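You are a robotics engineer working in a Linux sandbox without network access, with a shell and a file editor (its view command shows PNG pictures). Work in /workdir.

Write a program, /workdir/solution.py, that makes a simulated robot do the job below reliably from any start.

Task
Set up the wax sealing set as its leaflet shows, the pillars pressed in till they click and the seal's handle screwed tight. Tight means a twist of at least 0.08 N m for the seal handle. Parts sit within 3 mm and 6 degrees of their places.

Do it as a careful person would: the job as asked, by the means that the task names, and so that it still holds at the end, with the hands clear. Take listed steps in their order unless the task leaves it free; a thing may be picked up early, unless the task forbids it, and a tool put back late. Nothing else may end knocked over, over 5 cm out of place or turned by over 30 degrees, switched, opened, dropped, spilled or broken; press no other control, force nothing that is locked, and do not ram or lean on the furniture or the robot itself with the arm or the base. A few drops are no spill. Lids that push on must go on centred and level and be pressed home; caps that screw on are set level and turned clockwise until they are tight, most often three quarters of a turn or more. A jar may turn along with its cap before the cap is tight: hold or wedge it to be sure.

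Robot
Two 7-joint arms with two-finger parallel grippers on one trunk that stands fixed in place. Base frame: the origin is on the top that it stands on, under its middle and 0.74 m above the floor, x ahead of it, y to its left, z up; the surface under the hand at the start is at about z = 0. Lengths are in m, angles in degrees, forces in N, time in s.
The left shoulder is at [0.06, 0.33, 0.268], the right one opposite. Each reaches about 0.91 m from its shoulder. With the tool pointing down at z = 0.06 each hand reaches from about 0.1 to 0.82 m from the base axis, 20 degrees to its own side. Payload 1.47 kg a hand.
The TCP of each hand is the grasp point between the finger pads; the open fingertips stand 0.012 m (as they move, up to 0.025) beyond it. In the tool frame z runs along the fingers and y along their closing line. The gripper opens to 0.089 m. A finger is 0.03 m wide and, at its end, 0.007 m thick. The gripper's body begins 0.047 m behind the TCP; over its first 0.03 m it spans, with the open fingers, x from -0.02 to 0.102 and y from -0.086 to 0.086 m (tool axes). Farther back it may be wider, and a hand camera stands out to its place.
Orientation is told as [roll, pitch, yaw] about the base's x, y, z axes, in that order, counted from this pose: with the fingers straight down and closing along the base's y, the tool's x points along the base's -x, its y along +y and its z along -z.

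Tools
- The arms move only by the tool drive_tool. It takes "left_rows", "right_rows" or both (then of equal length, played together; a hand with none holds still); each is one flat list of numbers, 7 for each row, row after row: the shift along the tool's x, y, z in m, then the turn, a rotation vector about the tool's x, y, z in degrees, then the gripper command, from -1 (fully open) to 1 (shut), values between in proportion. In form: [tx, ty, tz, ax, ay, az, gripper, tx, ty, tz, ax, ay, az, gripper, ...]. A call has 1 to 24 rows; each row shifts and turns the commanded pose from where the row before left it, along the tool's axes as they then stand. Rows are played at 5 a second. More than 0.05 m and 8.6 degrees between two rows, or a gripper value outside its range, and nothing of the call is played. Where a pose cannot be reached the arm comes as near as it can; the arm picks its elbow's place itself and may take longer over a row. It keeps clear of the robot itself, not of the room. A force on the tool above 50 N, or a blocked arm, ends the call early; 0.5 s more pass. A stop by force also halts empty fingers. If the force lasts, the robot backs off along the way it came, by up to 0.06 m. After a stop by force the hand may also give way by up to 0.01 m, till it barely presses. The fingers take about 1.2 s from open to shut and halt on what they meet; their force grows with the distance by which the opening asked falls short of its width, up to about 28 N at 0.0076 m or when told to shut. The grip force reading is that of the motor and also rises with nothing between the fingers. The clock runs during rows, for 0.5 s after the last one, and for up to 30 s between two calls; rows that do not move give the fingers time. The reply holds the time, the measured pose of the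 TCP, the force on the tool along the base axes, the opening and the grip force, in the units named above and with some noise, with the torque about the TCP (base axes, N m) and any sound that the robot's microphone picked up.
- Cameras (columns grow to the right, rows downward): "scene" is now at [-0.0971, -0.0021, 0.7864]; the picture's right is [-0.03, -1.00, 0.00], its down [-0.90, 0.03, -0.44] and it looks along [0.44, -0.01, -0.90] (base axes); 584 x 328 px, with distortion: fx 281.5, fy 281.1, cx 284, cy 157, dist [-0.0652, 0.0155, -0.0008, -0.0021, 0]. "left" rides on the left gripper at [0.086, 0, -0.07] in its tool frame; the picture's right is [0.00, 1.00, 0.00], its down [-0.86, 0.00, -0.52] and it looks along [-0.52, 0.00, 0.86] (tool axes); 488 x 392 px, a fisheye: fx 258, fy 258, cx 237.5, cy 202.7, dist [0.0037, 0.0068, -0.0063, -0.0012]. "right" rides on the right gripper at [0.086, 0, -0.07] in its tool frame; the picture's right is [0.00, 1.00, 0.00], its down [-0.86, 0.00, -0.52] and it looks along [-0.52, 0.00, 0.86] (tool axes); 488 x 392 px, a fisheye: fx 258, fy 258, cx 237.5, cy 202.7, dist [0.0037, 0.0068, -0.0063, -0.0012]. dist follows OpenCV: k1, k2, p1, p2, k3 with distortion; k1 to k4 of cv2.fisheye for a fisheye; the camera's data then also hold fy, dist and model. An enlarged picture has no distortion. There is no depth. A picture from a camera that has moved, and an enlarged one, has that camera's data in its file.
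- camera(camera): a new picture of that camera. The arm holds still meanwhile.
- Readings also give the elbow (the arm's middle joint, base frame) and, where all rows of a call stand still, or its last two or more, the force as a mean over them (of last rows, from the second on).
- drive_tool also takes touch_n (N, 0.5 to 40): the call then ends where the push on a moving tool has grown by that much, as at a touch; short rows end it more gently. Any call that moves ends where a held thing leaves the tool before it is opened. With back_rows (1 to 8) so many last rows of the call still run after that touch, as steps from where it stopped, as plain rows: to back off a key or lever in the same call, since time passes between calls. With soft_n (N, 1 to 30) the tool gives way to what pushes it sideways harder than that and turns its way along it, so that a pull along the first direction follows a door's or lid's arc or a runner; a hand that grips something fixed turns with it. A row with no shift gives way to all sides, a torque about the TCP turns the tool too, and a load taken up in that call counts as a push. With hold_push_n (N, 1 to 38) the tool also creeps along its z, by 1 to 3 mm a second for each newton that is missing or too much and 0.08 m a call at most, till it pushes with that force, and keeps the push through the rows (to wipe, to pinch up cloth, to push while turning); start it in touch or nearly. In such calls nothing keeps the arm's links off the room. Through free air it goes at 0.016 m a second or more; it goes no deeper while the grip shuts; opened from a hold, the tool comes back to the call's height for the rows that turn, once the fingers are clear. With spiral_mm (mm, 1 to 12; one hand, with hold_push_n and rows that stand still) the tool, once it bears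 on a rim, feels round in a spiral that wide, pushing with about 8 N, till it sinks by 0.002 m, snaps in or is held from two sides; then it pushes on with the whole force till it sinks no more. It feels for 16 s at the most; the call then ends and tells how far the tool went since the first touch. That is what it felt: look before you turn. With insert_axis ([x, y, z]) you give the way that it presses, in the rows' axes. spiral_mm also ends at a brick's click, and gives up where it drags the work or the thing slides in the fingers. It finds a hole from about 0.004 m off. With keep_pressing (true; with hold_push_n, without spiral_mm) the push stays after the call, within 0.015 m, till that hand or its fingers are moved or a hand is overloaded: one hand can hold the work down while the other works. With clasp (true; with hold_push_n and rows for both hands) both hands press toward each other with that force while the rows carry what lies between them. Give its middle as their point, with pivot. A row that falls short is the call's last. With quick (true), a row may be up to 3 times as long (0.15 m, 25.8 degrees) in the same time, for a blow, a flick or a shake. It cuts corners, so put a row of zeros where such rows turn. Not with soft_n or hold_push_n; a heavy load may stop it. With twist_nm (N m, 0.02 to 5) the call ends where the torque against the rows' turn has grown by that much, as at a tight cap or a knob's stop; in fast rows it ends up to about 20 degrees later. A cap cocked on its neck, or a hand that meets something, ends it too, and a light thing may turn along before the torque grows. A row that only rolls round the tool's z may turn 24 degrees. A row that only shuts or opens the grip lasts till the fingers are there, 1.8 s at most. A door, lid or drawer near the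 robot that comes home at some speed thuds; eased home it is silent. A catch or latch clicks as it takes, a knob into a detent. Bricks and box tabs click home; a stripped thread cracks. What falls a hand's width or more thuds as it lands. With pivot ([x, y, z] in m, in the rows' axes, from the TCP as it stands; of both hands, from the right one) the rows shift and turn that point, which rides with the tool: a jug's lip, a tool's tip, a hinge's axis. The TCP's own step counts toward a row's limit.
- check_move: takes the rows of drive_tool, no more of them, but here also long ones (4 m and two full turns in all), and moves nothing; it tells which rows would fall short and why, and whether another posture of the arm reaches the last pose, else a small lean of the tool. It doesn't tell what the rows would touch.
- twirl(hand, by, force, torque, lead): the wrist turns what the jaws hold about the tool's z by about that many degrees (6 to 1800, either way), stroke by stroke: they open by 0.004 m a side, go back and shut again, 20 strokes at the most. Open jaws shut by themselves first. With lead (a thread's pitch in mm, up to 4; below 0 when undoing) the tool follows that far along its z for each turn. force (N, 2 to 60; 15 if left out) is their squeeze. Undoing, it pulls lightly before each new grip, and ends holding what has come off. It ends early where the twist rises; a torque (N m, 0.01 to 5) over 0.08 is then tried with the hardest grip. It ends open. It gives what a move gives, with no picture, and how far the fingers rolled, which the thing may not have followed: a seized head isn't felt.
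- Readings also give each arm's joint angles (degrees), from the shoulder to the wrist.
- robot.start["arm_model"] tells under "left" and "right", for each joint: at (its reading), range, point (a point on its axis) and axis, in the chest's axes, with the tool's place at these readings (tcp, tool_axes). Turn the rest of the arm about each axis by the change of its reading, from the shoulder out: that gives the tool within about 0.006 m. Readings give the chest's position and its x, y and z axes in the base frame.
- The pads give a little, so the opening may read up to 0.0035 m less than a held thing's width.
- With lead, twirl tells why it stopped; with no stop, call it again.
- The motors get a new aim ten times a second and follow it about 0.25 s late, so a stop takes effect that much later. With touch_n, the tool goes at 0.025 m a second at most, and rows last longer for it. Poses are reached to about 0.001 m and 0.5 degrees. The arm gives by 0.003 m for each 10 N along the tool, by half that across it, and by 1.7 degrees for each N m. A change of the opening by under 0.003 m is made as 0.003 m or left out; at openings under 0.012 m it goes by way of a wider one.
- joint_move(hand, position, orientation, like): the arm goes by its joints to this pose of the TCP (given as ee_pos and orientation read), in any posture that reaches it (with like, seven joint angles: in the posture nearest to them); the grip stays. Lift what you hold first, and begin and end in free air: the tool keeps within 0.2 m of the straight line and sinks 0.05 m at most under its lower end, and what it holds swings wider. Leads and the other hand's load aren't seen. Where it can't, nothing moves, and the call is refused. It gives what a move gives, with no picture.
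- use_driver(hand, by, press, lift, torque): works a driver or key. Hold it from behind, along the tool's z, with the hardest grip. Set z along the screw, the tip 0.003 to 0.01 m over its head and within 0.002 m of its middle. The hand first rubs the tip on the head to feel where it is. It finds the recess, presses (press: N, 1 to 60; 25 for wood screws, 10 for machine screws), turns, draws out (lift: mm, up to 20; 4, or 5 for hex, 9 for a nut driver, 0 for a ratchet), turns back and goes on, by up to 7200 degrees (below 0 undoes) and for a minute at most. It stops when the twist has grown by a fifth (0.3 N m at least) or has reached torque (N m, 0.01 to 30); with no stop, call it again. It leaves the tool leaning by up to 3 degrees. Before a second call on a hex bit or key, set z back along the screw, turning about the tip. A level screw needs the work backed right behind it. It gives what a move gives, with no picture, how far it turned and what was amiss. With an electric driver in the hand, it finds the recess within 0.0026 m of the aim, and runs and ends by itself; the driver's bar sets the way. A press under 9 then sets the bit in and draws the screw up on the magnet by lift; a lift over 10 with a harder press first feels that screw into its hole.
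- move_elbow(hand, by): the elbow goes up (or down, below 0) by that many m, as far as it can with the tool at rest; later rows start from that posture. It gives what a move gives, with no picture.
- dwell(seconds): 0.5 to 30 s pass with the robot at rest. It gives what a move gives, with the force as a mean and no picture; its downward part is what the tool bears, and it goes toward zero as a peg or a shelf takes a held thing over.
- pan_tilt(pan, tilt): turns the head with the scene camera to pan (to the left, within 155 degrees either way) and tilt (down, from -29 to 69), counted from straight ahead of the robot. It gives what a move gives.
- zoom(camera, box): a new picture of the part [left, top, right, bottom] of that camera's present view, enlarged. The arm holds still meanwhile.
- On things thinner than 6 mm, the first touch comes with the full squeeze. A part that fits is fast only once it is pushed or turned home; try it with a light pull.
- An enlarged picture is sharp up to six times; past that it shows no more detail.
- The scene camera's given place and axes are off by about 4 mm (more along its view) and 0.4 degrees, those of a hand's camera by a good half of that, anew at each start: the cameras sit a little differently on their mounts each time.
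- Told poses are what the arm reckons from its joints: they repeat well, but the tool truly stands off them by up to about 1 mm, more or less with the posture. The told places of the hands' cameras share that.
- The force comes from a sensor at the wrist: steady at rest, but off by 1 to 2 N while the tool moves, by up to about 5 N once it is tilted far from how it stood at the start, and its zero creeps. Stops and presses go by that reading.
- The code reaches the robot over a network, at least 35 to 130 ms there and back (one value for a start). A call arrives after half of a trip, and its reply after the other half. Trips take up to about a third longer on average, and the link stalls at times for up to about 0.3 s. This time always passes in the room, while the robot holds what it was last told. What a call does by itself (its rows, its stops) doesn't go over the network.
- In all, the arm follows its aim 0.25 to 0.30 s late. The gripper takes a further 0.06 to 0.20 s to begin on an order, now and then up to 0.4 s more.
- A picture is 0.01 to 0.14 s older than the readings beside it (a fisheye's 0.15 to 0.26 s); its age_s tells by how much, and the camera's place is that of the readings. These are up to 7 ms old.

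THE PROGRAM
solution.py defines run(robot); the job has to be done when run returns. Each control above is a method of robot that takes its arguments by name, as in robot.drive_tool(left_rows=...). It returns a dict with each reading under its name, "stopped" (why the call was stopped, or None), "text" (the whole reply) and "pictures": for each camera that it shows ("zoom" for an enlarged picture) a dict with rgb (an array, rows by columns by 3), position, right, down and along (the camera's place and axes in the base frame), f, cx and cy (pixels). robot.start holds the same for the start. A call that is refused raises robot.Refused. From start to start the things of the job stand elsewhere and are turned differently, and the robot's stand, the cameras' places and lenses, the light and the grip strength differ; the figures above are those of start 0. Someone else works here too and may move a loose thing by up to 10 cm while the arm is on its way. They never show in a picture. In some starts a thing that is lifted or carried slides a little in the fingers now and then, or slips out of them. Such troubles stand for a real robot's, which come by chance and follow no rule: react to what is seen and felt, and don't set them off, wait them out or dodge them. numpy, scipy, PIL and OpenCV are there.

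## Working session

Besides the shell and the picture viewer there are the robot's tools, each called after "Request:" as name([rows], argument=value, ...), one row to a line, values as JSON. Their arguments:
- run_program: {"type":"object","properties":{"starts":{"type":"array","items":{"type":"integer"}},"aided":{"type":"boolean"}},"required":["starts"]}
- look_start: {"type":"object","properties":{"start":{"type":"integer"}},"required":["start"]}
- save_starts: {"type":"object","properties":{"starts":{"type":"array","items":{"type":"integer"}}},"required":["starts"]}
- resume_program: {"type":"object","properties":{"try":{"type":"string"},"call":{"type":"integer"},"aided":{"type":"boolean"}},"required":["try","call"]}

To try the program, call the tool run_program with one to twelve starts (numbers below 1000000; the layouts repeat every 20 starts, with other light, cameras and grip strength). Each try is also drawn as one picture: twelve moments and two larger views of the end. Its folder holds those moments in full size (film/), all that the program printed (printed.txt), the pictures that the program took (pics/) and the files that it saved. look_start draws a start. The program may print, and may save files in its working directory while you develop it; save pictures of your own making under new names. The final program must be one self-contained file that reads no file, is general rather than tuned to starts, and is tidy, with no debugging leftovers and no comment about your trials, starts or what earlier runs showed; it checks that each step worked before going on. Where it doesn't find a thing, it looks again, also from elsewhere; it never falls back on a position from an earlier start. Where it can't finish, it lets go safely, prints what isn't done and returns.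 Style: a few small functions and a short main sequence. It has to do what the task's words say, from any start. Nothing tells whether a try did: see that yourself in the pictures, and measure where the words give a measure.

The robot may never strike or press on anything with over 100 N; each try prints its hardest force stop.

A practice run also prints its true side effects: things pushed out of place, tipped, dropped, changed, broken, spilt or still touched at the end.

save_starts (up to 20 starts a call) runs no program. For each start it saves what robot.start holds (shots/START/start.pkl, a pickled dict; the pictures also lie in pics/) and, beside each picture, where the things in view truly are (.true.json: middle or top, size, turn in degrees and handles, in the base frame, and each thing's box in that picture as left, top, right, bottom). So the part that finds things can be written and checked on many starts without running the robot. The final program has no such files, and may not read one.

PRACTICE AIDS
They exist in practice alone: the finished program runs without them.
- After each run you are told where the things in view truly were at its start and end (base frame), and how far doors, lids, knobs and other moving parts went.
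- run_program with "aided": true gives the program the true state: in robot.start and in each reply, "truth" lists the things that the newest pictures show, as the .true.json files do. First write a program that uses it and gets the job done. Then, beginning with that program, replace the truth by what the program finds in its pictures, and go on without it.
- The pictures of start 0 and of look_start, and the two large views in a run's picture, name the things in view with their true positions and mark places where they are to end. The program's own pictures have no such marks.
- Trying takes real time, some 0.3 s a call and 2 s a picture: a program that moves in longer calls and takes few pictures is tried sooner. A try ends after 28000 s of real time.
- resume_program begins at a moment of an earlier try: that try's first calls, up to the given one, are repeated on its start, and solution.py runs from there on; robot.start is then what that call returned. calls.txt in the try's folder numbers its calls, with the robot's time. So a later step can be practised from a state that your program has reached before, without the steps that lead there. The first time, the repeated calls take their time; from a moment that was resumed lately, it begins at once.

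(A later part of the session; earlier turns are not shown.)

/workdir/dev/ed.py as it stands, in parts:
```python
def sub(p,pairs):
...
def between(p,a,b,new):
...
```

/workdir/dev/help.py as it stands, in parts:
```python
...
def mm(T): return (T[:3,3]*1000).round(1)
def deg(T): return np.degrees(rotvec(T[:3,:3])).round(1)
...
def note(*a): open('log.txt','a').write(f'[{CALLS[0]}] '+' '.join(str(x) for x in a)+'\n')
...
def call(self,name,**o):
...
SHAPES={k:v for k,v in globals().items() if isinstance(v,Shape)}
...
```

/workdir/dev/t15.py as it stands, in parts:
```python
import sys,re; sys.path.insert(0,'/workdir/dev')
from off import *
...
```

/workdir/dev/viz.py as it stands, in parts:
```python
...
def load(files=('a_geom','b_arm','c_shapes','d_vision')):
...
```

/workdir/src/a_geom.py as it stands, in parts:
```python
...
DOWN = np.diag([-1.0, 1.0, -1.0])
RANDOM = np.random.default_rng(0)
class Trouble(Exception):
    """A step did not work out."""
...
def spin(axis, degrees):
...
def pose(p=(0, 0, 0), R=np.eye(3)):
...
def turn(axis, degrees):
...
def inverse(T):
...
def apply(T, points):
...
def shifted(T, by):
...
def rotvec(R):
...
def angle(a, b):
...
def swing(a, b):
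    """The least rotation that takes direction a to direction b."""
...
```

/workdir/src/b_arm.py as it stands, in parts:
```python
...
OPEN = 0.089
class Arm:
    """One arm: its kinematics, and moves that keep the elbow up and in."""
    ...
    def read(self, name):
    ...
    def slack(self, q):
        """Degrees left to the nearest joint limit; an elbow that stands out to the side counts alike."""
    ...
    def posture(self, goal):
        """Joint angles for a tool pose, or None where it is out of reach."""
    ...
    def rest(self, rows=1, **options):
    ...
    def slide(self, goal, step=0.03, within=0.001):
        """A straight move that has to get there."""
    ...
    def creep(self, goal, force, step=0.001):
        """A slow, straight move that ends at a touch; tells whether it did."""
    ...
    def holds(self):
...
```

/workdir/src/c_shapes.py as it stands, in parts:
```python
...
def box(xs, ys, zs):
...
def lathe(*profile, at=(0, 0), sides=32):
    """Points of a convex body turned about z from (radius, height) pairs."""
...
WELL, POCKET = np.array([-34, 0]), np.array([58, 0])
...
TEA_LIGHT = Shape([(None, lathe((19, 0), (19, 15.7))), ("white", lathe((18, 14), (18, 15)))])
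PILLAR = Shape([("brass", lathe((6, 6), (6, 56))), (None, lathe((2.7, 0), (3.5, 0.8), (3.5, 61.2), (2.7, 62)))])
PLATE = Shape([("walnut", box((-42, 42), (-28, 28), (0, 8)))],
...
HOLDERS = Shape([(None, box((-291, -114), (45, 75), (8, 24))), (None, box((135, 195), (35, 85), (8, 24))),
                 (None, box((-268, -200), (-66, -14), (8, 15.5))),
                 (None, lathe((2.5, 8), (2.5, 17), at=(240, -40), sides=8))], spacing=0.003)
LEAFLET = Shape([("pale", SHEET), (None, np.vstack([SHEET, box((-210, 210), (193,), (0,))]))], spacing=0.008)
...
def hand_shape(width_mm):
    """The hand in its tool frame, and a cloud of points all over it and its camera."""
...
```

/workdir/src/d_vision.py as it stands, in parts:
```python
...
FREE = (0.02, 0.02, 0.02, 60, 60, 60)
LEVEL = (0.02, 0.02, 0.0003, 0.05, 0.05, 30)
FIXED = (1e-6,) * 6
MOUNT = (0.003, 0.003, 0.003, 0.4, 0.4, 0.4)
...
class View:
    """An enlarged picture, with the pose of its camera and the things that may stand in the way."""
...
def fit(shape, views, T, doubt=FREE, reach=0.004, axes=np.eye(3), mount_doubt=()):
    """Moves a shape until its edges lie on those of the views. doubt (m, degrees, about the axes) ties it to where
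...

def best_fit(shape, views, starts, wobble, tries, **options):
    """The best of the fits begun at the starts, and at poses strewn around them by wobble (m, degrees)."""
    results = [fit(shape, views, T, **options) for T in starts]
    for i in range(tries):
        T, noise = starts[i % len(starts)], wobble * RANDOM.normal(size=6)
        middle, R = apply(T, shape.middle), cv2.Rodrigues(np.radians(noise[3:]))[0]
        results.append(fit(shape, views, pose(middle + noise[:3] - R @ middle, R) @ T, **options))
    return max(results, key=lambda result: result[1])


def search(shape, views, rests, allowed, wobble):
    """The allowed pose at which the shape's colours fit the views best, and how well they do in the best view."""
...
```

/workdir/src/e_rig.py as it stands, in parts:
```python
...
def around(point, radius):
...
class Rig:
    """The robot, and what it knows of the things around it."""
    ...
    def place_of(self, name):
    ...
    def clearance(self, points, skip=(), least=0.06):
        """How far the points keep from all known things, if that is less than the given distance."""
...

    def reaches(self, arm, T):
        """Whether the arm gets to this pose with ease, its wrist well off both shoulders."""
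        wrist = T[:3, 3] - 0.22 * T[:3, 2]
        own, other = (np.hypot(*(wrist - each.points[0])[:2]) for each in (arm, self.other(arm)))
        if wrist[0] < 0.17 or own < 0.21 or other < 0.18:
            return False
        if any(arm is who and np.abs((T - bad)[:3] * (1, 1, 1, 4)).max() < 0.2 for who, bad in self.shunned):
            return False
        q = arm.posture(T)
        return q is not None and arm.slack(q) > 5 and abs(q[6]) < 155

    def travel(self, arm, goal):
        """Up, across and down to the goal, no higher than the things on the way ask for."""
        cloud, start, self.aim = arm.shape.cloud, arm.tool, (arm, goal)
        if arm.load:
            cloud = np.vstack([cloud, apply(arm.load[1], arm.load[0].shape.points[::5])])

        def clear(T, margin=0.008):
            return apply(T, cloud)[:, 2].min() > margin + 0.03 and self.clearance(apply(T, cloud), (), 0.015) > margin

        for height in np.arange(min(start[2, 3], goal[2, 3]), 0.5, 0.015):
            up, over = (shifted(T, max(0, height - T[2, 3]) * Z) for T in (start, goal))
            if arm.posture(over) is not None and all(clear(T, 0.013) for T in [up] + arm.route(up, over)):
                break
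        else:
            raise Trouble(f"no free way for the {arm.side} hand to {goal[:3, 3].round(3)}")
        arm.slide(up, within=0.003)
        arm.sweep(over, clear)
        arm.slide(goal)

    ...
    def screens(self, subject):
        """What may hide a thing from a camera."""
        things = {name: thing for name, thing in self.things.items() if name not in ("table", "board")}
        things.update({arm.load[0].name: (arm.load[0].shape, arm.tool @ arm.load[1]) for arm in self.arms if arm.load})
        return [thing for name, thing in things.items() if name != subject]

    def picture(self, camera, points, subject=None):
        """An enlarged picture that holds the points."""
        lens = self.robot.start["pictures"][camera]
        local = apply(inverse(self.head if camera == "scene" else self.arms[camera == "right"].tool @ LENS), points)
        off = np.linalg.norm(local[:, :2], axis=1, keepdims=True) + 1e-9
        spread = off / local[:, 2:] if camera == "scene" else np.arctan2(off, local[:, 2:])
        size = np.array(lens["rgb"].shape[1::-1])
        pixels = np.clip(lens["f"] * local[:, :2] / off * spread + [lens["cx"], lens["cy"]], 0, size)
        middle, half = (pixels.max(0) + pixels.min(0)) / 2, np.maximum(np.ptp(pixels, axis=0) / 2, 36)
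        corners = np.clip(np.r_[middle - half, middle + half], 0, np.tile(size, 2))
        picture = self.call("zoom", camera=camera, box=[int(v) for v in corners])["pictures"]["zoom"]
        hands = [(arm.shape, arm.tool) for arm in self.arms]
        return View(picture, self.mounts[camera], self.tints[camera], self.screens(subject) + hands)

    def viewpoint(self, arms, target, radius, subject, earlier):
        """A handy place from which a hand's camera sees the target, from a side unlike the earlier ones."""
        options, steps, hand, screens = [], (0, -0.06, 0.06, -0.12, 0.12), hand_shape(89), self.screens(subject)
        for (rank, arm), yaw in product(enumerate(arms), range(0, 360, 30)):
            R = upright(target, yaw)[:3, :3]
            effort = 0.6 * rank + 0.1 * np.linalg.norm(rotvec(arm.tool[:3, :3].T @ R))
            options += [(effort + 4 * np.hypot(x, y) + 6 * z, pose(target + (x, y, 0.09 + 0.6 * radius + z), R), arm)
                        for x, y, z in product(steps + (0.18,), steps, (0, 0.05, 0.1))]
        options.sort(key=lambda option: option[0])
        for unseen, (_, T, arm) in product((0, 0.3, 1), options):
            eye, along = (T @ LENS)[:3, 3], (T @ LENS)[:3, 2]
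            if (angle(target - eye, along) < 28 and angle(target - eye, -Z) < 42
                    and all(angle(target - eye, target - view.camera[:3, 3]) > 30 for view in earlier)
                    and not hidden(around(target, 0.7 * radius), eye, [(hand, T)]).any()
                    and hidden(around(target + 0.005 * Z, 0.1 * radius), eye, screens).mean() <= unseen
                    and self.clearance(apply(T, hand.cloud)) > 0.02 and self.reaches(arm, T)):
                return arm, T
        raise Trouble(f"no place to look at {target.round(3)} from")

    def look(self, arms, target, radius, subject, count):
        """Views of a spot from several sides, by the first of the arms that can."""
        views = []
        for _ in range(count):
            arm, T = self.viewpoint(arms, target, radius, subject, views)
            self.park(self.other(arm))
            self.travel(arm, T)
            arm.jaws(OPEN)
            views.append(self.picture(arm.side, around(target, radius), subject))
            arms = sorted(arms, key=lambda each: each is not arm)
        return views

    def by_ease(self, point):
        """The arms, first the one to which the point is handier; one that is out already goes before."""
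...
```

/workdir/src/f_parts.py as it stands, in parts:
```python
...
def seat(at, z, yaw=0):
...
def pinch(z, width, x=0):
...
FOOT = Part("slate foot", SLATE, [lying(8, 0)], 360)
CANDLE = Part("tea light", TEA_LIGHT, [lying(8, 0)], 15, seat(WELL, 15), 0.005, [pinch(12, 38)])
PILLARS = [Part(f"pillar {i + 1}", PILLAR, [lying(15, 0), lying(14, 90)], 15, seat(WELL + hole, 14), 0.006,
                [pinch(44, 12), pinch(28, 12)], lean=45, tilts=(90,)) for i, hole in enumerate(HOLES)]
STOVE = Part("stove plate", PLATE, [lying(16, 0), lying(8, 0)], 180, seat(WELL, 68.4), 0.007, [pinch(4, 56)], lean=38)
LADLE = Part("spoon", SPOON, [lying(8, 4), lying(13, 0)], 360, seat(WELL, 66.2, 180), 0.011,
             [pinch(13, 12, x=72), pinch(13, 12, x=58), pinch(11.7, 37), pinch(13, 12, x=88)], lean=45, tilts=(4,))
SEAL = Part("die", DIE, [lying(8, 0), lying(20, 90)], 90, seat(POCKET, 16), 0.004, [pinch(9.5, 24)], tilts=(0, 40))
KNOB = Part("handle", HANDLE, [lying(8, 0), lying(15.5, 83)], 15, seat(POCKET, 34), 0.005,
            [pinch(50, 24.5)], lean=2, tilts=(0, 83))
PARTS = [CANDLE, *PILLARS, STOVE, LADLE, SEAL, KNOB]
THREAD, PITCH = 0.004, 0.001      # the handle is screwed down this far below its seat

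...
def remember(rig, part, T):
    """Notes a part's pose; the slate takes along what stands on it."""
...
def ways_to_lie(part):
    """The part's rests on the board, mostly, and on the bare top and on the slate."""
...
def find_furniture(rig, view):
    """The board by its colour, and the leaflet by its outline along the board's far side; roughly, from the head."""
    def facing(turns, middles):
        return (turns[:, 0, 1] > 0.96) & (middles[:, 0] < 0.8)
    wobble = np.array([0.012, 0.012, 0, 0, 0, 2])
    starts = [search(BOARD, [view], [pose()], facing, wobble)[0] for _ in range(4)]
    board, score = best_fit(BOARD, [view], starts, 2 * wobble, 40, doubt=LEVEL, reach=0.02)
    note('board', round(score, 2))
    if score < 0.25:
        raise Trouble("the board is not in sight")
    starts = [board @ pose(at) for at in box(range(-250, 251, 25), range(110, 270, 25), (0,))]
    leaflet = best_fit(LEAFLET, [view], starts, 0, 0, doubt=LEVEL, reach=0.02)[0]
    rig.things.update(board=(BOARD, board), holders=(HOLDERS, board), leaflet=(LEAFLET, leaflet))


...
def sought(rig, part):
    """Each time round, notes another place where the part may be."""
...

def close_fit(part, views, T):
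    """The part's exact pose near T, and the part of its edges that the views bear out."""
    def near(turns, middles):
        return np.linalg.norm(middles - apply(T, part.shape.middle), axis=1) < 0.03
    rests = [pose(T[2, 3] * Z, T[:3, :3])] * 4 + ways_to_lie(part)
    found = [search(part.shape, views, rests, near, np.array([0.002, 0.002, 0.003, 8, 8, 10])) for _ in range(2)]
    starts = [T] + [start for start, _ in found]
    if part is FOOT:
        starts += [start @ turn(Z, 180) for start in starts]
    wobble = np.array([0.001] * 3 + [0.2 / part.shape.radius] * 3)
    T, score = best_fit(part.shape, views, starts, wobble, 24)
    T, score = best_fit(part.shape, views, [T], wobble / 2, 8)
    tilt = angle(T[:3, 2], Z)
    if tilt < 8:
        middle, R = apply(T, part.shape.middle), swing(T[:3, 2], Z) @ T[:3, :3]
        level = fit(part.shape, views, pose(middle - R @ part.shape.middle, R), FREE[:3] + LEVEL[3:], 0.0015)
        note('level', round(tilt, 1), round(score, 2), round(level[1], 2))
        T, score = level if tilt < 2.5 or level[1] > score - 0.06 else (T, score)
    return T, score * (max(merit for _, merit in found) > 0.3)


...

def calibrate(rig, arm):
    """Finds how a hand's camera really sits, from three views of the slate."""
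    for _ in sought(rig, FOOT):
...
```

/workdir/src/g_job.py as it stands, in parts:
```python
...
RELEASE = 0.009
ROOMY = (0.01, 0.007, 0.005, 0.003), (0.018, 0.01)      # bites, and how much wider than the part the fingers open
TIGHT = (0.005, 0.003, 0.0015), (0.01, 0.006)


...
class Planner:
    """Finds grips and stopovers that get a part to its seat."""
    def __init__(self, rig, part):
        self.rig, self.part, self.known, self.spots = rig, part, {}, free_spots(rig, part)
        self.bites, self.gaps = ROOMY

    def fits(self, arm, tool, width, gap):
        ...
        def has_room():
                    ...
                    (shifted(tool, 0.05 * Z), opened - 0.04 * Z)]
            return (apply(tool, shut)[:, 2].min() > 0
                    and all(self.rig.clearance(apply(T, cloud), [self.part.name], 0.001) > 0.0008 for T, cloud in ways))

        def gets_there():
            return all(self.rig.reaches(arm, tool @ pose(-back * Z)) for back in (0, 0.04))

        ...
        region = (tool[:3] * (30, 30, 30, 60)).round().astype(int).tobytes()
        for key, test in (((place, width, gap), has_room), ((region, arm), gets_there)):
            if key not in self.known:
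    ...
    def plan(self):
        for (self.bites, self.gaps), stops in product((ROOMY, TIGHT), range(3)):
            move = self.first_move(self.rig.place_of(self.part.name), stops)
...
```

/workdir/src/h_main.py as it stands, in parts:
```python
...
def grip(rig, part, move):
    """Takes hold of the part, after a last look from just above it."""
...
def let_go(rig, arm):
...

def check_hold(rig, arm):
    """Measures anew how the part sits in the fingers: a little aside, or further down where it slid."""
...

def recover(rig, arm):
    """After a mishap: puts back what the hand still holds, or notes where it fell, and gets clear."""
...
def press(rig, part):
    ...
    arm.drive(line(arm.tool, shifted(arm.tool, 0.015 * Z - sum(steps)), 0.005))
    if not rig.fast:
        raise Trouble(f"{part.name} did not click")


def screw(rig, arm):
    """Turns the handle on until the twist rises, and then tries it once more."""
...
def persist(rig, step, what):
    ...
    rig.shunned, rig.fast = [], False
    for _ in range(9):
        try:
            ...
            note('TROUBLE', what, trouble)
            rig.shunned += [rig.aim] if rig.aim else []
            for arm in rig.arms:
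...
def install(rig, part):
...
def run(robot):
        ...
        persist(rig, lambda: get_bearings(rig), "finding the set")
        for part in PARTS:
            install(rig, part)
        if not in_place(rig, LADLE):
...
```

```bash
cd /workdir; cat runs/02[356]_*/log.txt | grep " fit " | awk '{n=$3; if($3=="pillar")n="pillar"; print n,$NF}' | python3 -c "
import sys,collections,numpy as np
d=collections.defaultdict(list)
for l in sys.stdin: n,s=l.split(); d[n].append(float(s))
for n,v in d.items(): print(n,len(v),sorted(v)[:9],np.median(v))"
cp -r src /tmp/src_026
cat > /tmp/e.py <<'E'
import sys; sys.path.insert(0,'/workdir/dev')
from ed import *
sub('c_shapes.py',[('''lathe((6, 6), (6, 56))), (None, lathe((2.7, 0), (3.5, 0.8), (3.5, 61.2), (2.7, 62)))''','''lathe((6, 7), (6, 55))), (None, lathe((2.6, 0), (3.4, 0.9), (3.4, 61.1), (2.6, 62)))'''),
('box((-268, -200), (-66, -14), (8, 15.5))','box((-268, -200), (-61, -19), (8, 15.5))')])
sub('d_vision.py',[('''def best_fit(shape, views, starts, wobble, tries, **options):
    """The best of the fits begun at the starts, and at poses strewn around them by wobble (m, degrees)."""''',
'''def best_fit(shape, views, starts, wobble=0, tries=0, penalty=lambda T: 0, **options):
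    """The best of the fits begun at the starts, and at poses strewn around them by wobble (m, degrees)."""'''),
('''    return max(results, key=lambda result: result[1])


def search''','''    return max(((T, score - penalty(T)) for T, score in results), key=lambda result: result[1])


def search''')])
between('e_rig.py','    def reaches(','    def travel(','''    def reaches(self, arm, T):
        """Whether the arm gets to this pose with ease, its hand and wrist well off both shoulders."""
        hand = apply(T, np.vstack([-0.22 * Z, hand_shape(50).cloud[::7]]))
        own, other = (np.hypot(*(hand - each.points[0]).T[:2]) for each in (arm, self.other(arm)))
        if hand[0, 0] < 0.17 or own[0] < 0.21 or other[0] < 0.2 or own.min() < 0.085 or other.min() < 0.12:
            return False
        if any(arm is who and np.abs((T - bad)[:2] * (1, 1, 1, 5)).max() < 0.3 for who, bad in self.shunned):
            return False
        q = arm.posture(T)
        return q is not None and arm.slack(q) > 5 and abs(q[6]) < 155

''')
sub('e_rig.py',[('''        return [thing for name, thing in things.items() if name != subject]
''','''        return [thing for name, thing in things.items() if name != subject]

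    def hands(self):
        return [(arm.shape, arm.tool) for arm in self.arms]
'''),('''        hands = [(arm.shape, arm.tool) for arm in self.arms]
        return View(picture, self.mounts[camera], self.tints[camera], self.screens(subject) + hands)''',
'''        return View(picture, self.mounts[camera], self.tints[camera], self.screens(subject) + self.hands())'''),
('''for unseen, (_, T, arm) in product((0, 0.3, 1), options):''','''for (unseen, apart), (_, T, arm) in product(((0, 30), (0.3, 30), (1, 30), (1, 12)), options):'''),
('''target - view.camera[:3, 3]) > 30 for''','''target - view.camera[:3, 3]) > apart for'''),
('''    def look(self, arms, target, radius, subject, count):
        """Views of a spot from several sides, by the first of the arms that can."""
        views = []
        for _ in range(count):
            arm, T = self.viewpoint(arms, target, radius, subject, views)''','''    def look(self, arms, target, radius, subject, count, earlier=()):
        """So many more views of a spot, from several sides, by the first of the arms that can."""
        views = list(earlier)
        for _ in range(count):
            arm, T = self.viewpoint(arms, target, radius, subject, views[-2:])'''),
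])
sub('f_parts.py',[('''[pinch(44, 12), pinch(28, 12)], lean=45''','''[pinch(z, 12) for z in (44, 31, 18, 51, 11)], lean=45'''),
('seat(WELL, 68.4)','seat(WELL, 68.2)'),('seat(WELL, 66.2, 180)','seat(WELL, 65.8, 180)'),
('''THREAD, PITCH''','''END_FOR_END = pose(0.062 * Z, spin(X, 180))
THREAD, PITCH'''),
('''leaflet = best_fit(LEAFLET, [view], starts, 0, 0, doubt''','''leaflet = best_fit(LEAFLET, [view], starts, doubt'''),
])
between('f_parts.py','def close_fit(','def calibrate(','''def close_fit(rig, part, views, T):
    """The part's exact pose near T, and the part of its edges that the views bear out."""
    shape = part.shape

    def near(turns, middles):
        return np.linalg.norm(middles - apply(T, shape.middle), axis=1) < 0.02 + shape.radius / 2

    def sunk(T):
        corners = apply(inverse(rig.place_of("board")) @ T, shape.corners)
        return 100 * max(0, (0.008 * (np.abs(corners[:, :2]) < (0.305, 0.115)).all(1) - corners[:, 2]).max() - 0.004)

    tumbled = [pose((height - (shape.corners @ R[2]).min()) * Z, R) for height in (0, 0.008, 0.028)
               for R in Rotation.random(100, RANDOM).as_matrix()]
    found = [search(shape, views, rests, near, np.array([0.002, 0.002, 0.003, 8, 8, 10]))
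             for rests in ([pose(T[2, 3] * Z, T[:3, :3])], ways_to_lie(part), ways_to_lie(part), tumbled, tumbled)]
    starts = [T] + [start for start, _ in found]
    if part is FOOT:
        starts += [start @ turn(Z, 180) for start in starts]
    wobble = np.array([0.001] * 3 + [0.2 / shape.radius] * 3)
    T = best_fit(shape, views, starts, wobble, 24, sunk)[0]
    T, score = best_fit(shape, views, [T], wobble / 2, 8, sunk)
    up = np.sign(T[2, 2]) * T[:3, 2]
    if angle(up, Z) < 8:
        middle, R = apply(T, shape.middle), swing(up, Z) @ T[:3, :3]
        level = fit(shape, views, pose(middle - R @ shape.middle, R), FREE[:3] + LEVEL[3:], 0.0015)
        note('level', round(angle(up, Z), 1), round(score, 2), round(level[1], 2))
        T, score = level if angle(up, Z) < 2.5 or level[1] > score - 0.06 else (T, score)
    return T, score * (max(merit for _, merit in found) > 0.3)


def locate(rig, part):
    """Measures the part's pose from close by, looks from more sides in doubt, and searches where it is gone.
    A pillar's ends look alike: its foot is taken to be the end nearer to where that last was."""
    foot = rig.things.get(part.name, (None, pose(-Z)))[1][:3, 3]
    for _ in sought(rig, part):
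        (shape, T), views = rig.things[part.name], []
        for least in (0.55, 0.42):
            middle = apply(T, shape.middle)
            views = rig.look(rig.by_ease(middle), middle, shape.radius + 0.02, part.name, 2, views)
            T, score = close_fit(rig, part, views, T)
            note('fit', part.name, mm(T), round(angle(T[:3, 2], Z), 1), round(score, 2))
            if score > least and np.linalg.norm(apply(T, shape.middle) - middle) < 0.018:
                ways = [T] + [T @ END_FOR_END] * (part in PILLARS)
                return remember(rig, part, min(ways, key=lambda way: np.linalg.norm(way[:3, 3] - foot)))
            if score < 0.2:
                break
        del rig.things[part.name]
    raise Trouble(f"the {part.name} is nowhere to be seen")


''')
sub('g_job.py',[('''ROOMY = (0.01, 0.007, 0.005, 0.003), (0.018, 0.01)      # bites, and how much wider than the part the fingers open
TIGHT = (0.005, 0.003, 0.0015), (0.01, 0.006)
''','''# How deep the fingers bite, how much wider than the part they open, and what room they keep from other things.
ROOMY = (0.01, 0.007, 0.005, 0.003), (0.018, 0.01), 0.0008
TIGHT = (0.005, 0.003, 0.0015), (0.01, 0.006), 0.0008
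GRAZING = (0.003, 0.0015), (0.005,), -0.0025
'''),('''self.bites, self.gaps = ROOMY''','''self.bites, self.gaps, self.room = ROOMY'''),
('''(apply(tool, shut)[:, 2].min() > 0
                    and all(self.rig.clearance(apply(T, cloud), [self.part.name], 0.001) > 0.0008 for T, cloud in ways))''',
'''(apply(tool, shut)[:, 2].min() > self.room
                    and all(self.rig.clearance(apply(T, cloud), [self.part.name], 0.001) > self.room for T, cloud in ways))'''),
('''all(self.rig.reaches(arm, tool @ pose(-back * Z)) for back in (0, 0.04))''','''all(self.rig.reaches(arm, T) for T in (tool, tool @ pose(-0.04 * Z), shifted(tool, 0.09 * Z)))'''),
('((place, width, gap), has_room)','((place, width, gap, self.room), has_room)'),
('''for (self.bites, self.gaps), stops in product((ROOMY, TIGHT), range(3)):''','''for (self.bites, self.gaps, self.room), stops in product((ROOMY, TIGHT, GRAZING), range(3)):'''),
])
between('h_main.py','def check_hold(','def recover(','''def sight(rig, arm):
    """Measures where the held part is with all three cameras, each set right by how it sees what takes the part."""
    part, hold = arm.load
    if not arm.holds():
        raise Trouble(f"the {part.name} slipped out of the fingers")
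    base, T, views = STOVE if part is LADLE else FOOT, arm.tool @ hold, []
    place, close = rig.place_of(base.name), around(apply(T, part.shape.middle), part.shape.radius + 0.01)
    for camera in (arm.side, rig.other(arm).side, "scene"):
        view = rig.picture(camera, np.vstack([close, apply(place, base.shape.corners)]), base.name)
        score = fit(base.shape, [view], place, FIXED, 0.005, mount_doubt=MOUNT)[1]
        note(' ', camera, round(score, 2), mm(inverse(place) @ view.camera @ inverse(view.told @ rig.mounts[camera]) @ place))
        if camera == arm.side:
            wide, view = view, rig.picture(camera, close, part.name)
            T, view.camera = wide.camera @ inverse(view.camera) @ T, wide.camera
        view.screens = rig.screens(part.name) + rig.hands()
        views += [view] * int(score > 0.3)
    if len(views) < 2:
        rig.doubted = True
        raise Trouble(f"the {base.name} is no longer where it was")
    seen, score = best_fit(part.shape, views, [shifted(T, d * Z) for d in (0, -0.004, 0.004, -0.008)],
                           penalty=lambda slid: 8 * abs(slid[2, 3] - T[2, 3]), doubt=(0.002, 0.001, 0.003, 0.5, 3, 0.5),
                           axes=swing(arm.tool[:3, 2], -Z) @ arm.tool[:3, :3])
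    note('sight', mm(inverse(arm.tool @ hold) @ seen), deg(inverse(T) @ seen), round(score, 2))
    if score < 0.25:
        raise Trouble(f"the {part.name} has shifted in the fingers")
    arm.load = part, inverse(arm.tool) @ seen


def insert(rig, arm, goal):
    """Lowers the held part until it is seen in its seat; where it lands on the rim, aims anew and then feels round."""
    part = arm.load[0]
    for attempt in range(5):
        sight(rig, arm)
        tool = goal @ inverse(arm.load[1])
        error = (arm.tool @ arm.load[1] - goal)[:3, 3]
        note('error', (1000 * error).round(1))
        if rig.fast or error[2] < 0.002 and np.hypot(*error[:2]) < 0.002:
            return
        arm.slide(shifted(tool, (part.entry + 0.003) * Z), within=0.0003)
        arm.creep(shifted(tool, -0.003 * (part is not LADLE) * Z), 3 if part is LADLE else 6)
        note('touch', mm(inverse(goal) @ arm.tool @ arm.load[1]), arm.read('wrist_force'))
        if attempt and part is not LADLE and arm.holds() and (arm.tool - tool)[2, 3] > 0.002:
            r = arm.rest(5, hold_push_n=8, spiral_mm=3, insert_axis=(-arm.tool[2, :3]).tolist())
            note('spiral', mm(inverse(goal) @ arm.tool @ arm.load[1]), str(r['stopped'])[:70])
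    raise Trouble(f"the {part.name} does not go in")


def carry(rig, part):
    """Takes the part to its seat, or a step towards it."""
    move = Planner(rig, part).plan()
    note('plan', move.arm.side, move.final, mm(move.grasp), deg(move.grasp @ pose(R=DOWN)), move.width, move.gap, mm(move.goal))
    arm = move.arm
    grip(rig, part, move)
    arm.slide(shifted(arm.tool, (0.006 + part.entry) * Z), step=0.005, within=0.003)
    rig.fast, tool = False, move.goal @ inverse(arm.load[1])
    rig.travel(arm, shifted(tool, (0.012 + part.entry * move.final) * Z))
    if move.final:
        insert(rig, arm, move.goal)
    else:
        arm.creep(shifted(tool, -0.004 * Z), 3)
    if part is KNOB and move.final:
        screw(rig, arm)
    let_go(rig, arm)


''')
sub('h_main.py',[('''    if not rig.fast:
        raise Trouble(f"{part.name} did not click")''','''    if not rig.fast:
        rig.aim, rig.things[part.name] = None, (part.shape, rig.place_of(part.name) @ END_FOR_END)
        raise Trouble(f"{part.name} does not click with this end down")'''),
('for _ in range(9):','for _ in range(16):'),
('''rig.shunned += [rig.aim] if rig.aim else []''','''rig.shunned += [rig.aim, (rig.aim[0], rig.aim[0].tool)] if rig.aim else []'''),
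('''        for part in PARTS:
            install(rig, part)''','''        for part in (CANDLE, *PILLARS, CANDLE, STOVE, LADLE, SEAL, KNOB):
            install(rig, part)'''),
])
E
python3 /tmp/e.py
cat >> dev/help.py <<'E'
# dumps for offline work
import copy
_pic=Rig.picture; RAW=[]
_View=View.__init__
def View_init(self,picture,mount,tint,screens):
    _View(self,picture,mount,tint,screens); self.raw=(picture,mount,tint,[(shape_name(s),T) for s,T in screens])
def shape_name(s):
    for k,v in SHAPES.items():
        if v is s: return k
    return int(round(2000*min(abs(s.pieces[3][1][:,1]))))
View.__init__=View_init
def state(g):
    return dict(things={k:(shape_name(s),T) for k,(s,T) in g.things.items()},mounts=g.mounts,tints=g.tints,head=g.head,last={k:v for k,v in g.last.items() if k!='pictures'},
        loads=[a.load and (a.load[0].name,a.load[1],a.span) for a in g.arms],shunned=[(a.side,T) for a,T in g.shunned],truth=TRUTH[0])
TRUTH=[None]
def picture2(self,*a,**k):
    v=_pic(self,*a,**k); RAW.append(v.raw); del RAW[:-6]; return v
Rig.picture=picture2
_call3=Rig.call
def call3(self,name,**o):
    r=_call3(self,name,**o)
    if name=='zoom' and 'truth' in r: TRUTH[0]=r['truth']
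    return r
Rig.call=call3
DUMP=True
_sight,_close_fit,_plan=sight,close_fit,Planner.plan
def sight(rig,arm):
    st=state(rig); RAW.clear()
    try: _sight(rig,arm)
    finally:
        if DUMP: pickle.dump(dict(st,truth=TRUTH[0],side=arm.side,raw=list(RAW),result=arm.load[1]),open(f'sight_{CALLS[0]}.pkl','wb'))
def close_fit(rig,part,views,T):
    r=_close_fit(rig,part,views,T)
    if DUMP: pickle.dump(dict(state(rig),part=part.name,raw=[v.raw for v in views],prior=T,result=r),open(f'fit_{CALLS[0]}.pkl','wb'))
    return r
def plan2(self):
    t0=time.process_time()
    if DUMP: pickle.dump(dict(state(self.rig),part=self.part.name),open(f'plan_{CALLS[0]}.pkl','wb'))
    try: return _plan(self)
    finally:
        if time.process_time()-t0>5: note('plantime',round(time.process_time()-t0))
Planner.plan=plan2
E
cat > dev/drops.py <<'E'
# test harness: lets go of the first carry of some parts on the way
import os
_drive,_carry=Arm.drive,carry
DROP={}; HR=np.random.default_rng(int(time.time()*1000)%100000+os.getpid())
def drive(self,path):
    if self.load and DROP.get(self.load[0].name)==1 and len(path)>3 and np.hypot(*(path[-1]-path[0])[:2,3])>0.03:
        DROP[self.load[0].name]=0
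        k=int(HR.integers(0,max(1,len(path)*0.8)))
        rows,last=[],self.tool
        for i,T in enumerate((path+[path[-1]]*4)[:min(k+4,24)]):
            st=inverse(last)@T; rows+=[*st[:3,3],*np.degrees(rotvec(st[:3,:3])),self.grip if i<k else 1-2*(self.span+0.008)/OPEN]; last=T
        self.grip=rows[-1]
        self.rig.call('drive_tool',**{self.side+'_rows':[float(v) for v in rows]})
        note('DROPPED',self.load[0].name,self.read('ee_pos'))
        raise Trouble('test drop')
    return _drive(self,path)
Arm.drive=drive
for p in PARTS: DROP[p.name]=int(HR.random()<PDROP)
E
echo "PDROP=0.5" > dev/p.py; dev/build.sh dev/none.py; df -h /workdir | tail -1
```

```text
tea 49 [0.0, 0.09, 0.61, 0.63, 0.63, 0.64, 0.67, 0.68, 0.71] 0.81
pillar 152 [0.0, 0.22, 0.39, 0.55, 0.55, 0.55, 0.55, 0.56, 0.57] 0.72
slate 8 [0.72, 0.76, 0.77, 0.8, 0.83, 0.85, 0.86, 0.89] 0.815
stove 44 [0.54, 0.6, 0.65, 0.66, 0.66, 0.67, 0.68, 0.69, 0.69] 0.76
spoon 56 [0.46, 0.47, 0.58, 0.67, 0.7, 0.71, 0.71, 0.72, 0.72] 0.82
die 51 [0.0, 0.27, 0.5, 0.56, 0.59, 0.59, 0.62, 0.62, 0.63] 0.67
handle 40 [0.55, 0.66, 0.67, 0.67, 0.68, 0.68, 0.68, 0.69, 0.69] 0.715
/dev/vda        252G  3.0G   79G   4% /
```

Request:
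run_program(starts=[14,17])

```text
start 14: the program ran to its end; ended at 1075 s after 570 calls; force stops 0; side effects: none; picture: runs/033_start14/film.png
truly, at the start (base frame, m): slate foot middle [0.274, -0.124, 0.018], turned -90.0 degrees; tea light middle [0.254, 0.016, 0.016], turned -90.0 degrees; stove plate middle [0.254, 0.11, 0.02], turned -90.0 degrees; melting spoon middle [0.377, -0.151, 0.015], turned 73.0 degrees; seal die middle [0.193, -0.165, 0.02], turned 55.0 degrees; brass pillar middle [0.354, 0.146, 0.046], turned -90.0 degrees; brass pillar middle [0.354, 0.101, 0.046], turned -90.0 degrees; brass pillar middle [0.354, 0.056, 0.046], turned -90.0 degrees; brass pillar middle [0.354, 0.011, 0.046], turned -90.0 degrees; seal handle middle [0.339, -0.377, 0.019], turned 40.0 degrees; sealing leaflet middle [0.534, -0.174, 0.133], turned -92.0 degrees; sealing project board middle [0.294, -0.124, 0.012], turned -90.0 degrees; painting cloth middle [0.311, 0.357, 0.02], its own corners [[0.293, 0.354, 0.001], [0.252, 0.276, 0.007], [0.356, 0.327, 0.001], [0.405, 0.463, 0.018]], 29% lying open
truly, at the end (base frame, m): slate foot middle [0.274, -0.124, 0.018], turned -90.0 degrees; tea light middle [0.274, -0.09, 0.031], turned -93.0 degrees; stove plate middle [0.275, -0.09, 0.08], turned -90.0 degrees; melting spoon middle [0.275, -0.051, 0.083], turned 90.0 degrees; seal die middle [0.275, -0.182, 0.036], turned 90.0 degrees; brass pillar middle [0.255, -0.122, 0.052], turned -90.0 degrees; brass pillar middle [0.293, -0.122, 0.052], turned -90.0 degrees; brass pillar middle [0.255, -0.058, 0.052], turned -97.0 degrees; brass pillar middle [0.293, -0.058, 0.052], turned 91.0 degrees; seal handle middle [0.275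, -0.182, 0.071], turned 113.0 degrees; sealing leaflet middle [0.534, -0.174, 0.133], turned -92.0 degrees; painting cloth middle [0.311, 0.357, 0.02], its own corners [[0.293, 0.354, 0.001], [0.252, 0.276, 0.007], [0.356, 0.327, 0.001], [0.405, 0.463, 0.018]], 29% lying open; address label middle [0.287, 0.582, 0.075], turned -90.0 degrees; label feeder middle [0.325, 0.582, 0.038], turned -90.0 degrees
putting in the stove plate: the stove plate can't be gripped where it lies; trying again
putting in the stove plate: the stove plate can't be gripped where it lies; trying again
putting in the handle: joint_move was refused: it found no way there; nothing moved; trying again
The set stands as its leaflet shows.

start 17: the program ran to its end; ended at 1097 s after 576 calls; force stops 0; side effects: none; picture: runs/033_start17/film.png
truly, at the start (base frame, m): slate foot middle [0.324, -0.074, 0.018], turned -90.0 degrees; tea light middle [0.24, -0.142, 0.016], turned 31.0 degrees; stove plate middle [0.304, 0.16, 0.02], turned -90.0 degrees; melting spoon middle [0.436, -0.036, 0.015], turned -99.0 degrees; seal die middle [0.312, -0.372, 0.02], turned -37.0 degrees; brass pillar middle [0.404, 0.196, 0.046], turned -90.0 degrees; brass pillar middle [0.404, 0.151, 0.046], turned -90.0 degrees; brass pillar middle [0.404, 0.106, 0.046], turned -90.0 degrees; brass pillar middle [0.404, 0.061, 0.046], turned -90.0 degrees; seal handle middle [0.299, -0.195, 0.02], turned 64.0 degrees; sealing leaflet middle [0.592, 0.046, 0.133], turned -92.0 degrees; sealing project board middle [0.344, -0.074, 0.012], turned -90.0 degrees; painting cloth middle [0.361, 0.407, 0.02], its own corners [[0.343, 0.404, 0.001], [0.302, 0.326, 0.007], [0.406, 0.377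, 0.001], [0.455, 0.513, 0.018]], 29% lying open
truly, at the end (base frame, m): slate foot middle [0.324, -0.074, 0.018], turned -90.0 degrees; tea light middle [0.324, -0.04, 0.031], turned 121.0 degrees; stove plate middle [0.324, -0.039, 0.08], turned -90.0 degrees; melting spoon middle [0.324, 0.001, 0.083], turned 91.0 degrees; seal die middle [0.324, -0.132, 0.036], turned -89.0 degrees; brass pillar middle [0.305, -0.072, 0.052], turned 3.0 degrees; brass pillar middle [0.343, -0.008, 0.052], turned 129.0 degrees; brass pillar middle [0.343, -0.072, 0.052], turned -32.0 degrees; brass pillar middle [0.305, -0.008, 0.052], turned -87.0 degrees; seal handle middle [0.324, -0.132, 0.071], turned -76.0 degrees; painting cloth middle [0.361, 0.407, 0.02], its own corners [[0.343, 0.404, 0.001], [0.302, 0.326, 0.007], [0.406, 0.377, 0.001], [0.455, 0.513, 0.018]], 29% lying open; address label middle [0.337, 0.632, 0.075], turned -90.0 degrees; label feeder middle [0.375, 0.632, 0.038], turned -90.0 degrees
putting in the pillar 2: the left hand was stopped: stopped in row 5 (left hand): the held thing left the tool; the commanded pose is now the measured one; trying again
The set stands as its leaflet shows.
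```

```bash
cd /workdir; ls runs | tail -3; cat > dev/sg.sh <<'E'
#!/bin/bash
# insertion digest
grep -v "gripped\|CHECKPOINT\|STOP.*it sank\|STOP twirl\| level \|last look\|bearings\| == " /workdir/runs/$1/log.txt | sed 's/  */ /g; s/\[ /[/g; s/ \]/]/g; s/stopped in row [0-9]* //' | awk '{ if ($2=="left"||$2=="right"||$2=="scene") printf " %s%s", substr($2,1,1),$3; else if ($2=="fit"||$2=="TROUBLE") printf "\n%s", substr($0,1,110); else if ($2=="plan") printf " |plan %s %s lean[%s %s", $3,$4,$8,$9; else if ($2=="touch") printf " |touch %s %s %s",$3,$4,$5; else {$1=""; printf " |%s", substr($0,2,60)} }'; echo
E
chmod +x dev/sg.sh; dev/sg.sh 033_start17; dev/sg.sh 033_start14 | tail -14
```

```text
032_start11
033_start14
033_start17
 |board 0.41
[52] fit tea light [239.9 -142.6 8.8] 0.0 0.82 |plan left True lean[[0. 0. l0.9 r0.93 s0.89 |sight [-0.5 1.7 -0.] [-0. -0.8 -0.] 0.68 |error [-0.7 1.6 17.] |touch [-0.1 -0.1 1.1] l0.91 r0.93 s0.89 |sight [-0.1 0.1 -0.6] [-0.4 0.9 0.] 0.61 |error [-0.2 -0.1 0.5]
[81] fit tea light [324.3 -41.1 24.] 0.0 0.95
[86] fit pillar 1 [404.5 60.6 15.5] 0.0 0.75 |plan left True lean[[0. 0. l0.89 r0.93 s0.86 |sight [1.3 1.1 -0.1] [0. 0.2 -0.] 0.57 |error [-1.7 1.6 17.9] |touch [-0.3 -0.1 0.3] l0.89 r0.93 s0.86 |sight [0.2 -0. 0.] [-0.3 0.4 -0.] 0.46 |error [0.1 -0.1 0.3]
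[115] fit pillar 1 [304.8 -8.7 21.8] 0.0 0.66 |HEARD ['heard: snap'] drive_tool |pressed 9 [-1.4 1.1 21.4] [-0.6 -0.2 1.4] True
[134] fit pillar 2 [404.4 150.3 15.2] 0.0 0.77 |plan left True lean[[0. 0. |STOP drive_tool (left hand): the held thing left the tool; t
[143] TROUBLE putting in the pillar 2 the left hand was stopped: (left hand): the held thing left the tool; th
[153] fit pillar 2 [406.8 150.7 30.7] 112.4 0.1
[164] fit pillar 2 [487.2 116.4 7.1] 90.3 0.81 |plantime 6 |plan right True lean[[5.9 -44.7 r0.91 l0.66 s0.87 |sight [1.4 -0.1 -0.] [-0.2 0.4 0.] 0.7 |error [-1.9 0.4 18.1] |touch [0. 0. 0.5] r0.92 l0.64 s0.87 |sight [-0.3 -0.2 0.1] [-0.6 0.5 -0.] 0.76 |error [0.3 0.1 0.6]
[199] fit pillar 2 [342.7 -7.5 22.2] 0.0 0.72 |HEARD ['heard: snap'] drive_tool |pressed 10 [-0.3 -0.1 23.7] [0.1 0.3 1.7] True
[227] fit pillar 3 [404.8 195.6 77.6] 180.0 0.79 |plan left True lean[[-0. -0. l0.91 r0.93 s0.84 |sight [-1.2 -0.5 -0.7] [-0.1 -0.2 0.] 0.57 |error [-1.1 1.9 17.8] |touch [0.2 0.1 0.5] l0.91 r0.93 s0.84 |sight [-0.1 0.1 -0.2] [0.3 -0.1 0.] 0.48 |error [0.2 -0.1 0.3]
[258] fit pillar 3 [305.1 -73. 22.7] 0.0 0.61 |HEARD ['heard: snap'] drive_tool |pressed 11 [-2.3 2.8 25.6] [0.6 -0.5 1.5] True
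[280] fit pillar 4 [414. 104.4 14.9] 5.9 0.0
[293] fit pillar 4 [307.7 115.4 13.3] 90.1 0.72 |plan right False lean[[-127.3 0.
[319] fit pillar 4 [375.6 -358. 14.1] 89.6 0.75 |plan left True lean[[0. -45. l0.86 r0.92 s0.85 |sight [-0.7 -1.5 0.4] [1. 0.9 0.] 0.66 |error [0.7 1.5 18.9] |touch [-0.4 0.1 0.4] l0.86 r0.91 s0.85 |sight [0.1 0.1 0.1] [1. 0.1 0.] 0.73 |error [0.3 -0.2 0.5]
[352] fit pillar 4 [342.9 -72.7 23.] 0.0 0.65 |HEARD ['heard: snap'] drive_tool |pressed 6 [-2.1 1. 16.2] [1.1 -0.9 0.8] True
[369] fit tea light [323.9 -41.4 24.] 0.0 0.92
[376] fit stove plate [304.4 159.1 16.9] 0.0 0.75 |plan left True lean[[0. 0. l0.82 r0.92 s0.86 |sight [2.3 0.4 -1.3] [-0.1 -0.1 -0.4] 0.73 |error [-1. 2.6 18.] |touch [0.2 -0.1 -0.2] l0.85 r0.93 s0.86 |sight [-0.4 0.2 0.1] [0.1 0.2 -1.1] 0.68 |error [-0.2 -0.2 -0.1]
[407] fit stove plate [323.5 -40.9 75.8] 0.0 0.75
[411] fit spoon [442.7 3. 8.3] 4.2 0.78 |plan left True lean[[0. 0. l0.72 r0.73 s0.69 |sight [0.2 0.6 0.2] [0.3 -0.2 -0.4] 0.78 |error [-0.9 -0.1 23.7] |touch [0.1 -0.6 -0.7] l0.87 r0.73 s0.75 |sight [-0.9 0.4 0.2] [0. 0.3 -0.] 0.82 |error [0.2 -0.8 -0.5]
[442] fit spoon [324.1 -39.4 73.6] 0.0 0.86
[450] fit die [312.2 -371.5 8.1] 0.0 0.61 |plan right True lean[[0. 0. r0.92 l0.83 s0.86 |sight [-0. -0.9 0.5] [-2.3 -0.1 0.] 0.54 |error [0.9 0.2 16.] |touch [-0.4 -0.3 3.6] r0.93 l0.82 s0.86 |sight [0.1 0. -0.1] [0.4 -0. 0.3] 0.43 |error [0.3 -0.3 3.5] |touch [-0.2 -0.2 0.8] r0.93 l0.82 s0.86 |sight [-0.2 0.6 -0.6] [2.4 -0.1 0.1] 0.41 |error [-0.4 -0.4 0.2]
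[488] fit die [324.5 -131. 24.4] 0.0 0.78
[493] fit handle [314.7 -164.2 15.6] 82.9 0.65 |plan right False lean[[-5.9 -44.7
[516] fit handle [251.9 78.2 8.] 0.0 0.75 |plan right True lean[[0. 0. r0.88 l0.83 s0.88 |sight [0.2 -0.7 0.3] [0.1 -0.3 0.] 0.71 |error [-0.3 0.1 17.6] |touch [0.1 -0.8 0.6] r0.89 l0.81 s0.87 |sight [0.3 0.6 -0.1] [0.2 -0.3 0.] 0.69 |error [-0.1 0.4 0.4] |twirl None 900.0 7 [0.3241 -0.1314 0.1054] [0.4 0.4 0.3] |twirl the twist at the wrist rose to the torque asked for 52 |twirl the twist at the wrist rose to the torque asked for 1.
[548] fit handle [323.8 -131.6 38.9] 0.0 0.69
[552] fit spoon [323. -36.8 71.1] 9.1 0.73
[559] fit slate foot [323.8 -75.9 8.2] 0.0 0.77
[563] fit stove plate [324.1 -38.8 75.9] 0.0 0.73
[569] fit slate foot [323.3 -71.9 6.2] 0.0 0.58
[574] fit spoon [324.5 -38. 73.2] 0.0 0.79
[359] fit slate foot [271.8 -121.1 7.5] 0.0 0.66
[367] fit stove plate [275. -89.1 83.6] 180.0 0.76
[371] fit slate foot [274.9 -123.5 7.6] 0.0 0.81
[380] fit stove plate [274.9 -89.7 76.2] 0.0 0.73
[391] fit spoon [362.4 -188.2 7.8] 5.2 0.63 |plan right True lean[[0. 0. r0.69 l0.6 s0.66 |sight [-0.9 -2.1 0.6] [-0.3 -0.9 0.2] 0.63 |error [2.5 -1.2 24.3] |touch [-0.7 -0.9 0.7] r0.67 l0.42 s0.7 |sight [-0.1 -0.2 0.6] [-0.2 1.1 0.1] 0.58 |error [1. -0.8 1.4]
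[426] fit spoon [274. -90.4 73.] 0.0 0.72
[438] fit die [193.1 -164.6 7.3] 0.0 0.58 |plan left True lean[[-0. -0. l0.91 r0.72 s0.82 |sight [0.1 1.3 0.7] [1.8 -0.2 0.] 0.58 |error [1.6 -0.6 17.8] |touch [0.3 -0.2 0.7] l0.94 r0.69 s0.79 |sight [-0. -0.1 0.1] [0.1 -0. -0.1] 0.44 |error [-0.2 -0.3 0.9]
[467] fit die [274.2 -181.7 24.3] 0.0 0.8
[473] fit handle [362.8 -354.3 16.1] 83.1 0.63 |plan right False lean[[-68.9 0.
[483] TROUBLE putting in the handle joint_move was refused: it found no way there; nothing moved
[500] fit handle [361.3 -349.7 14.] 83.0 0.67 |plan right False lean[[-68.9 0.
[523] fit handle [382.6 -77.5 6.9] 0.0 0.62 |plan right True lean[[0. 0. r0.44 l0.92 s0.86 |sight [-1.3 -2.1 -1.] [-0.6 -0. -0.] 0.58 |error [2.5 0.2 15.4] |touch [0. -0.1 0.2] r0.41 l0.92 s0.85 |sight [-0.2 0.8 0.] [0.4 -0.6 0.] 0.55 |error [-0.6 -0.5 0.2] |twirl None 900.0 7 [0.2725 -0.1803 0.1087] [0.4 0.7 -0.3] |twirl the twist at the wrist rose to the torque asked for 54 |twirl the twist at the wrist rose to the torque asked for 2.
[556] fit handle [272.6 -180.1 37.6] 0.0 0.68
[565] fit spoon [275.3 -90.4 73.3] 0.0 0.87
```

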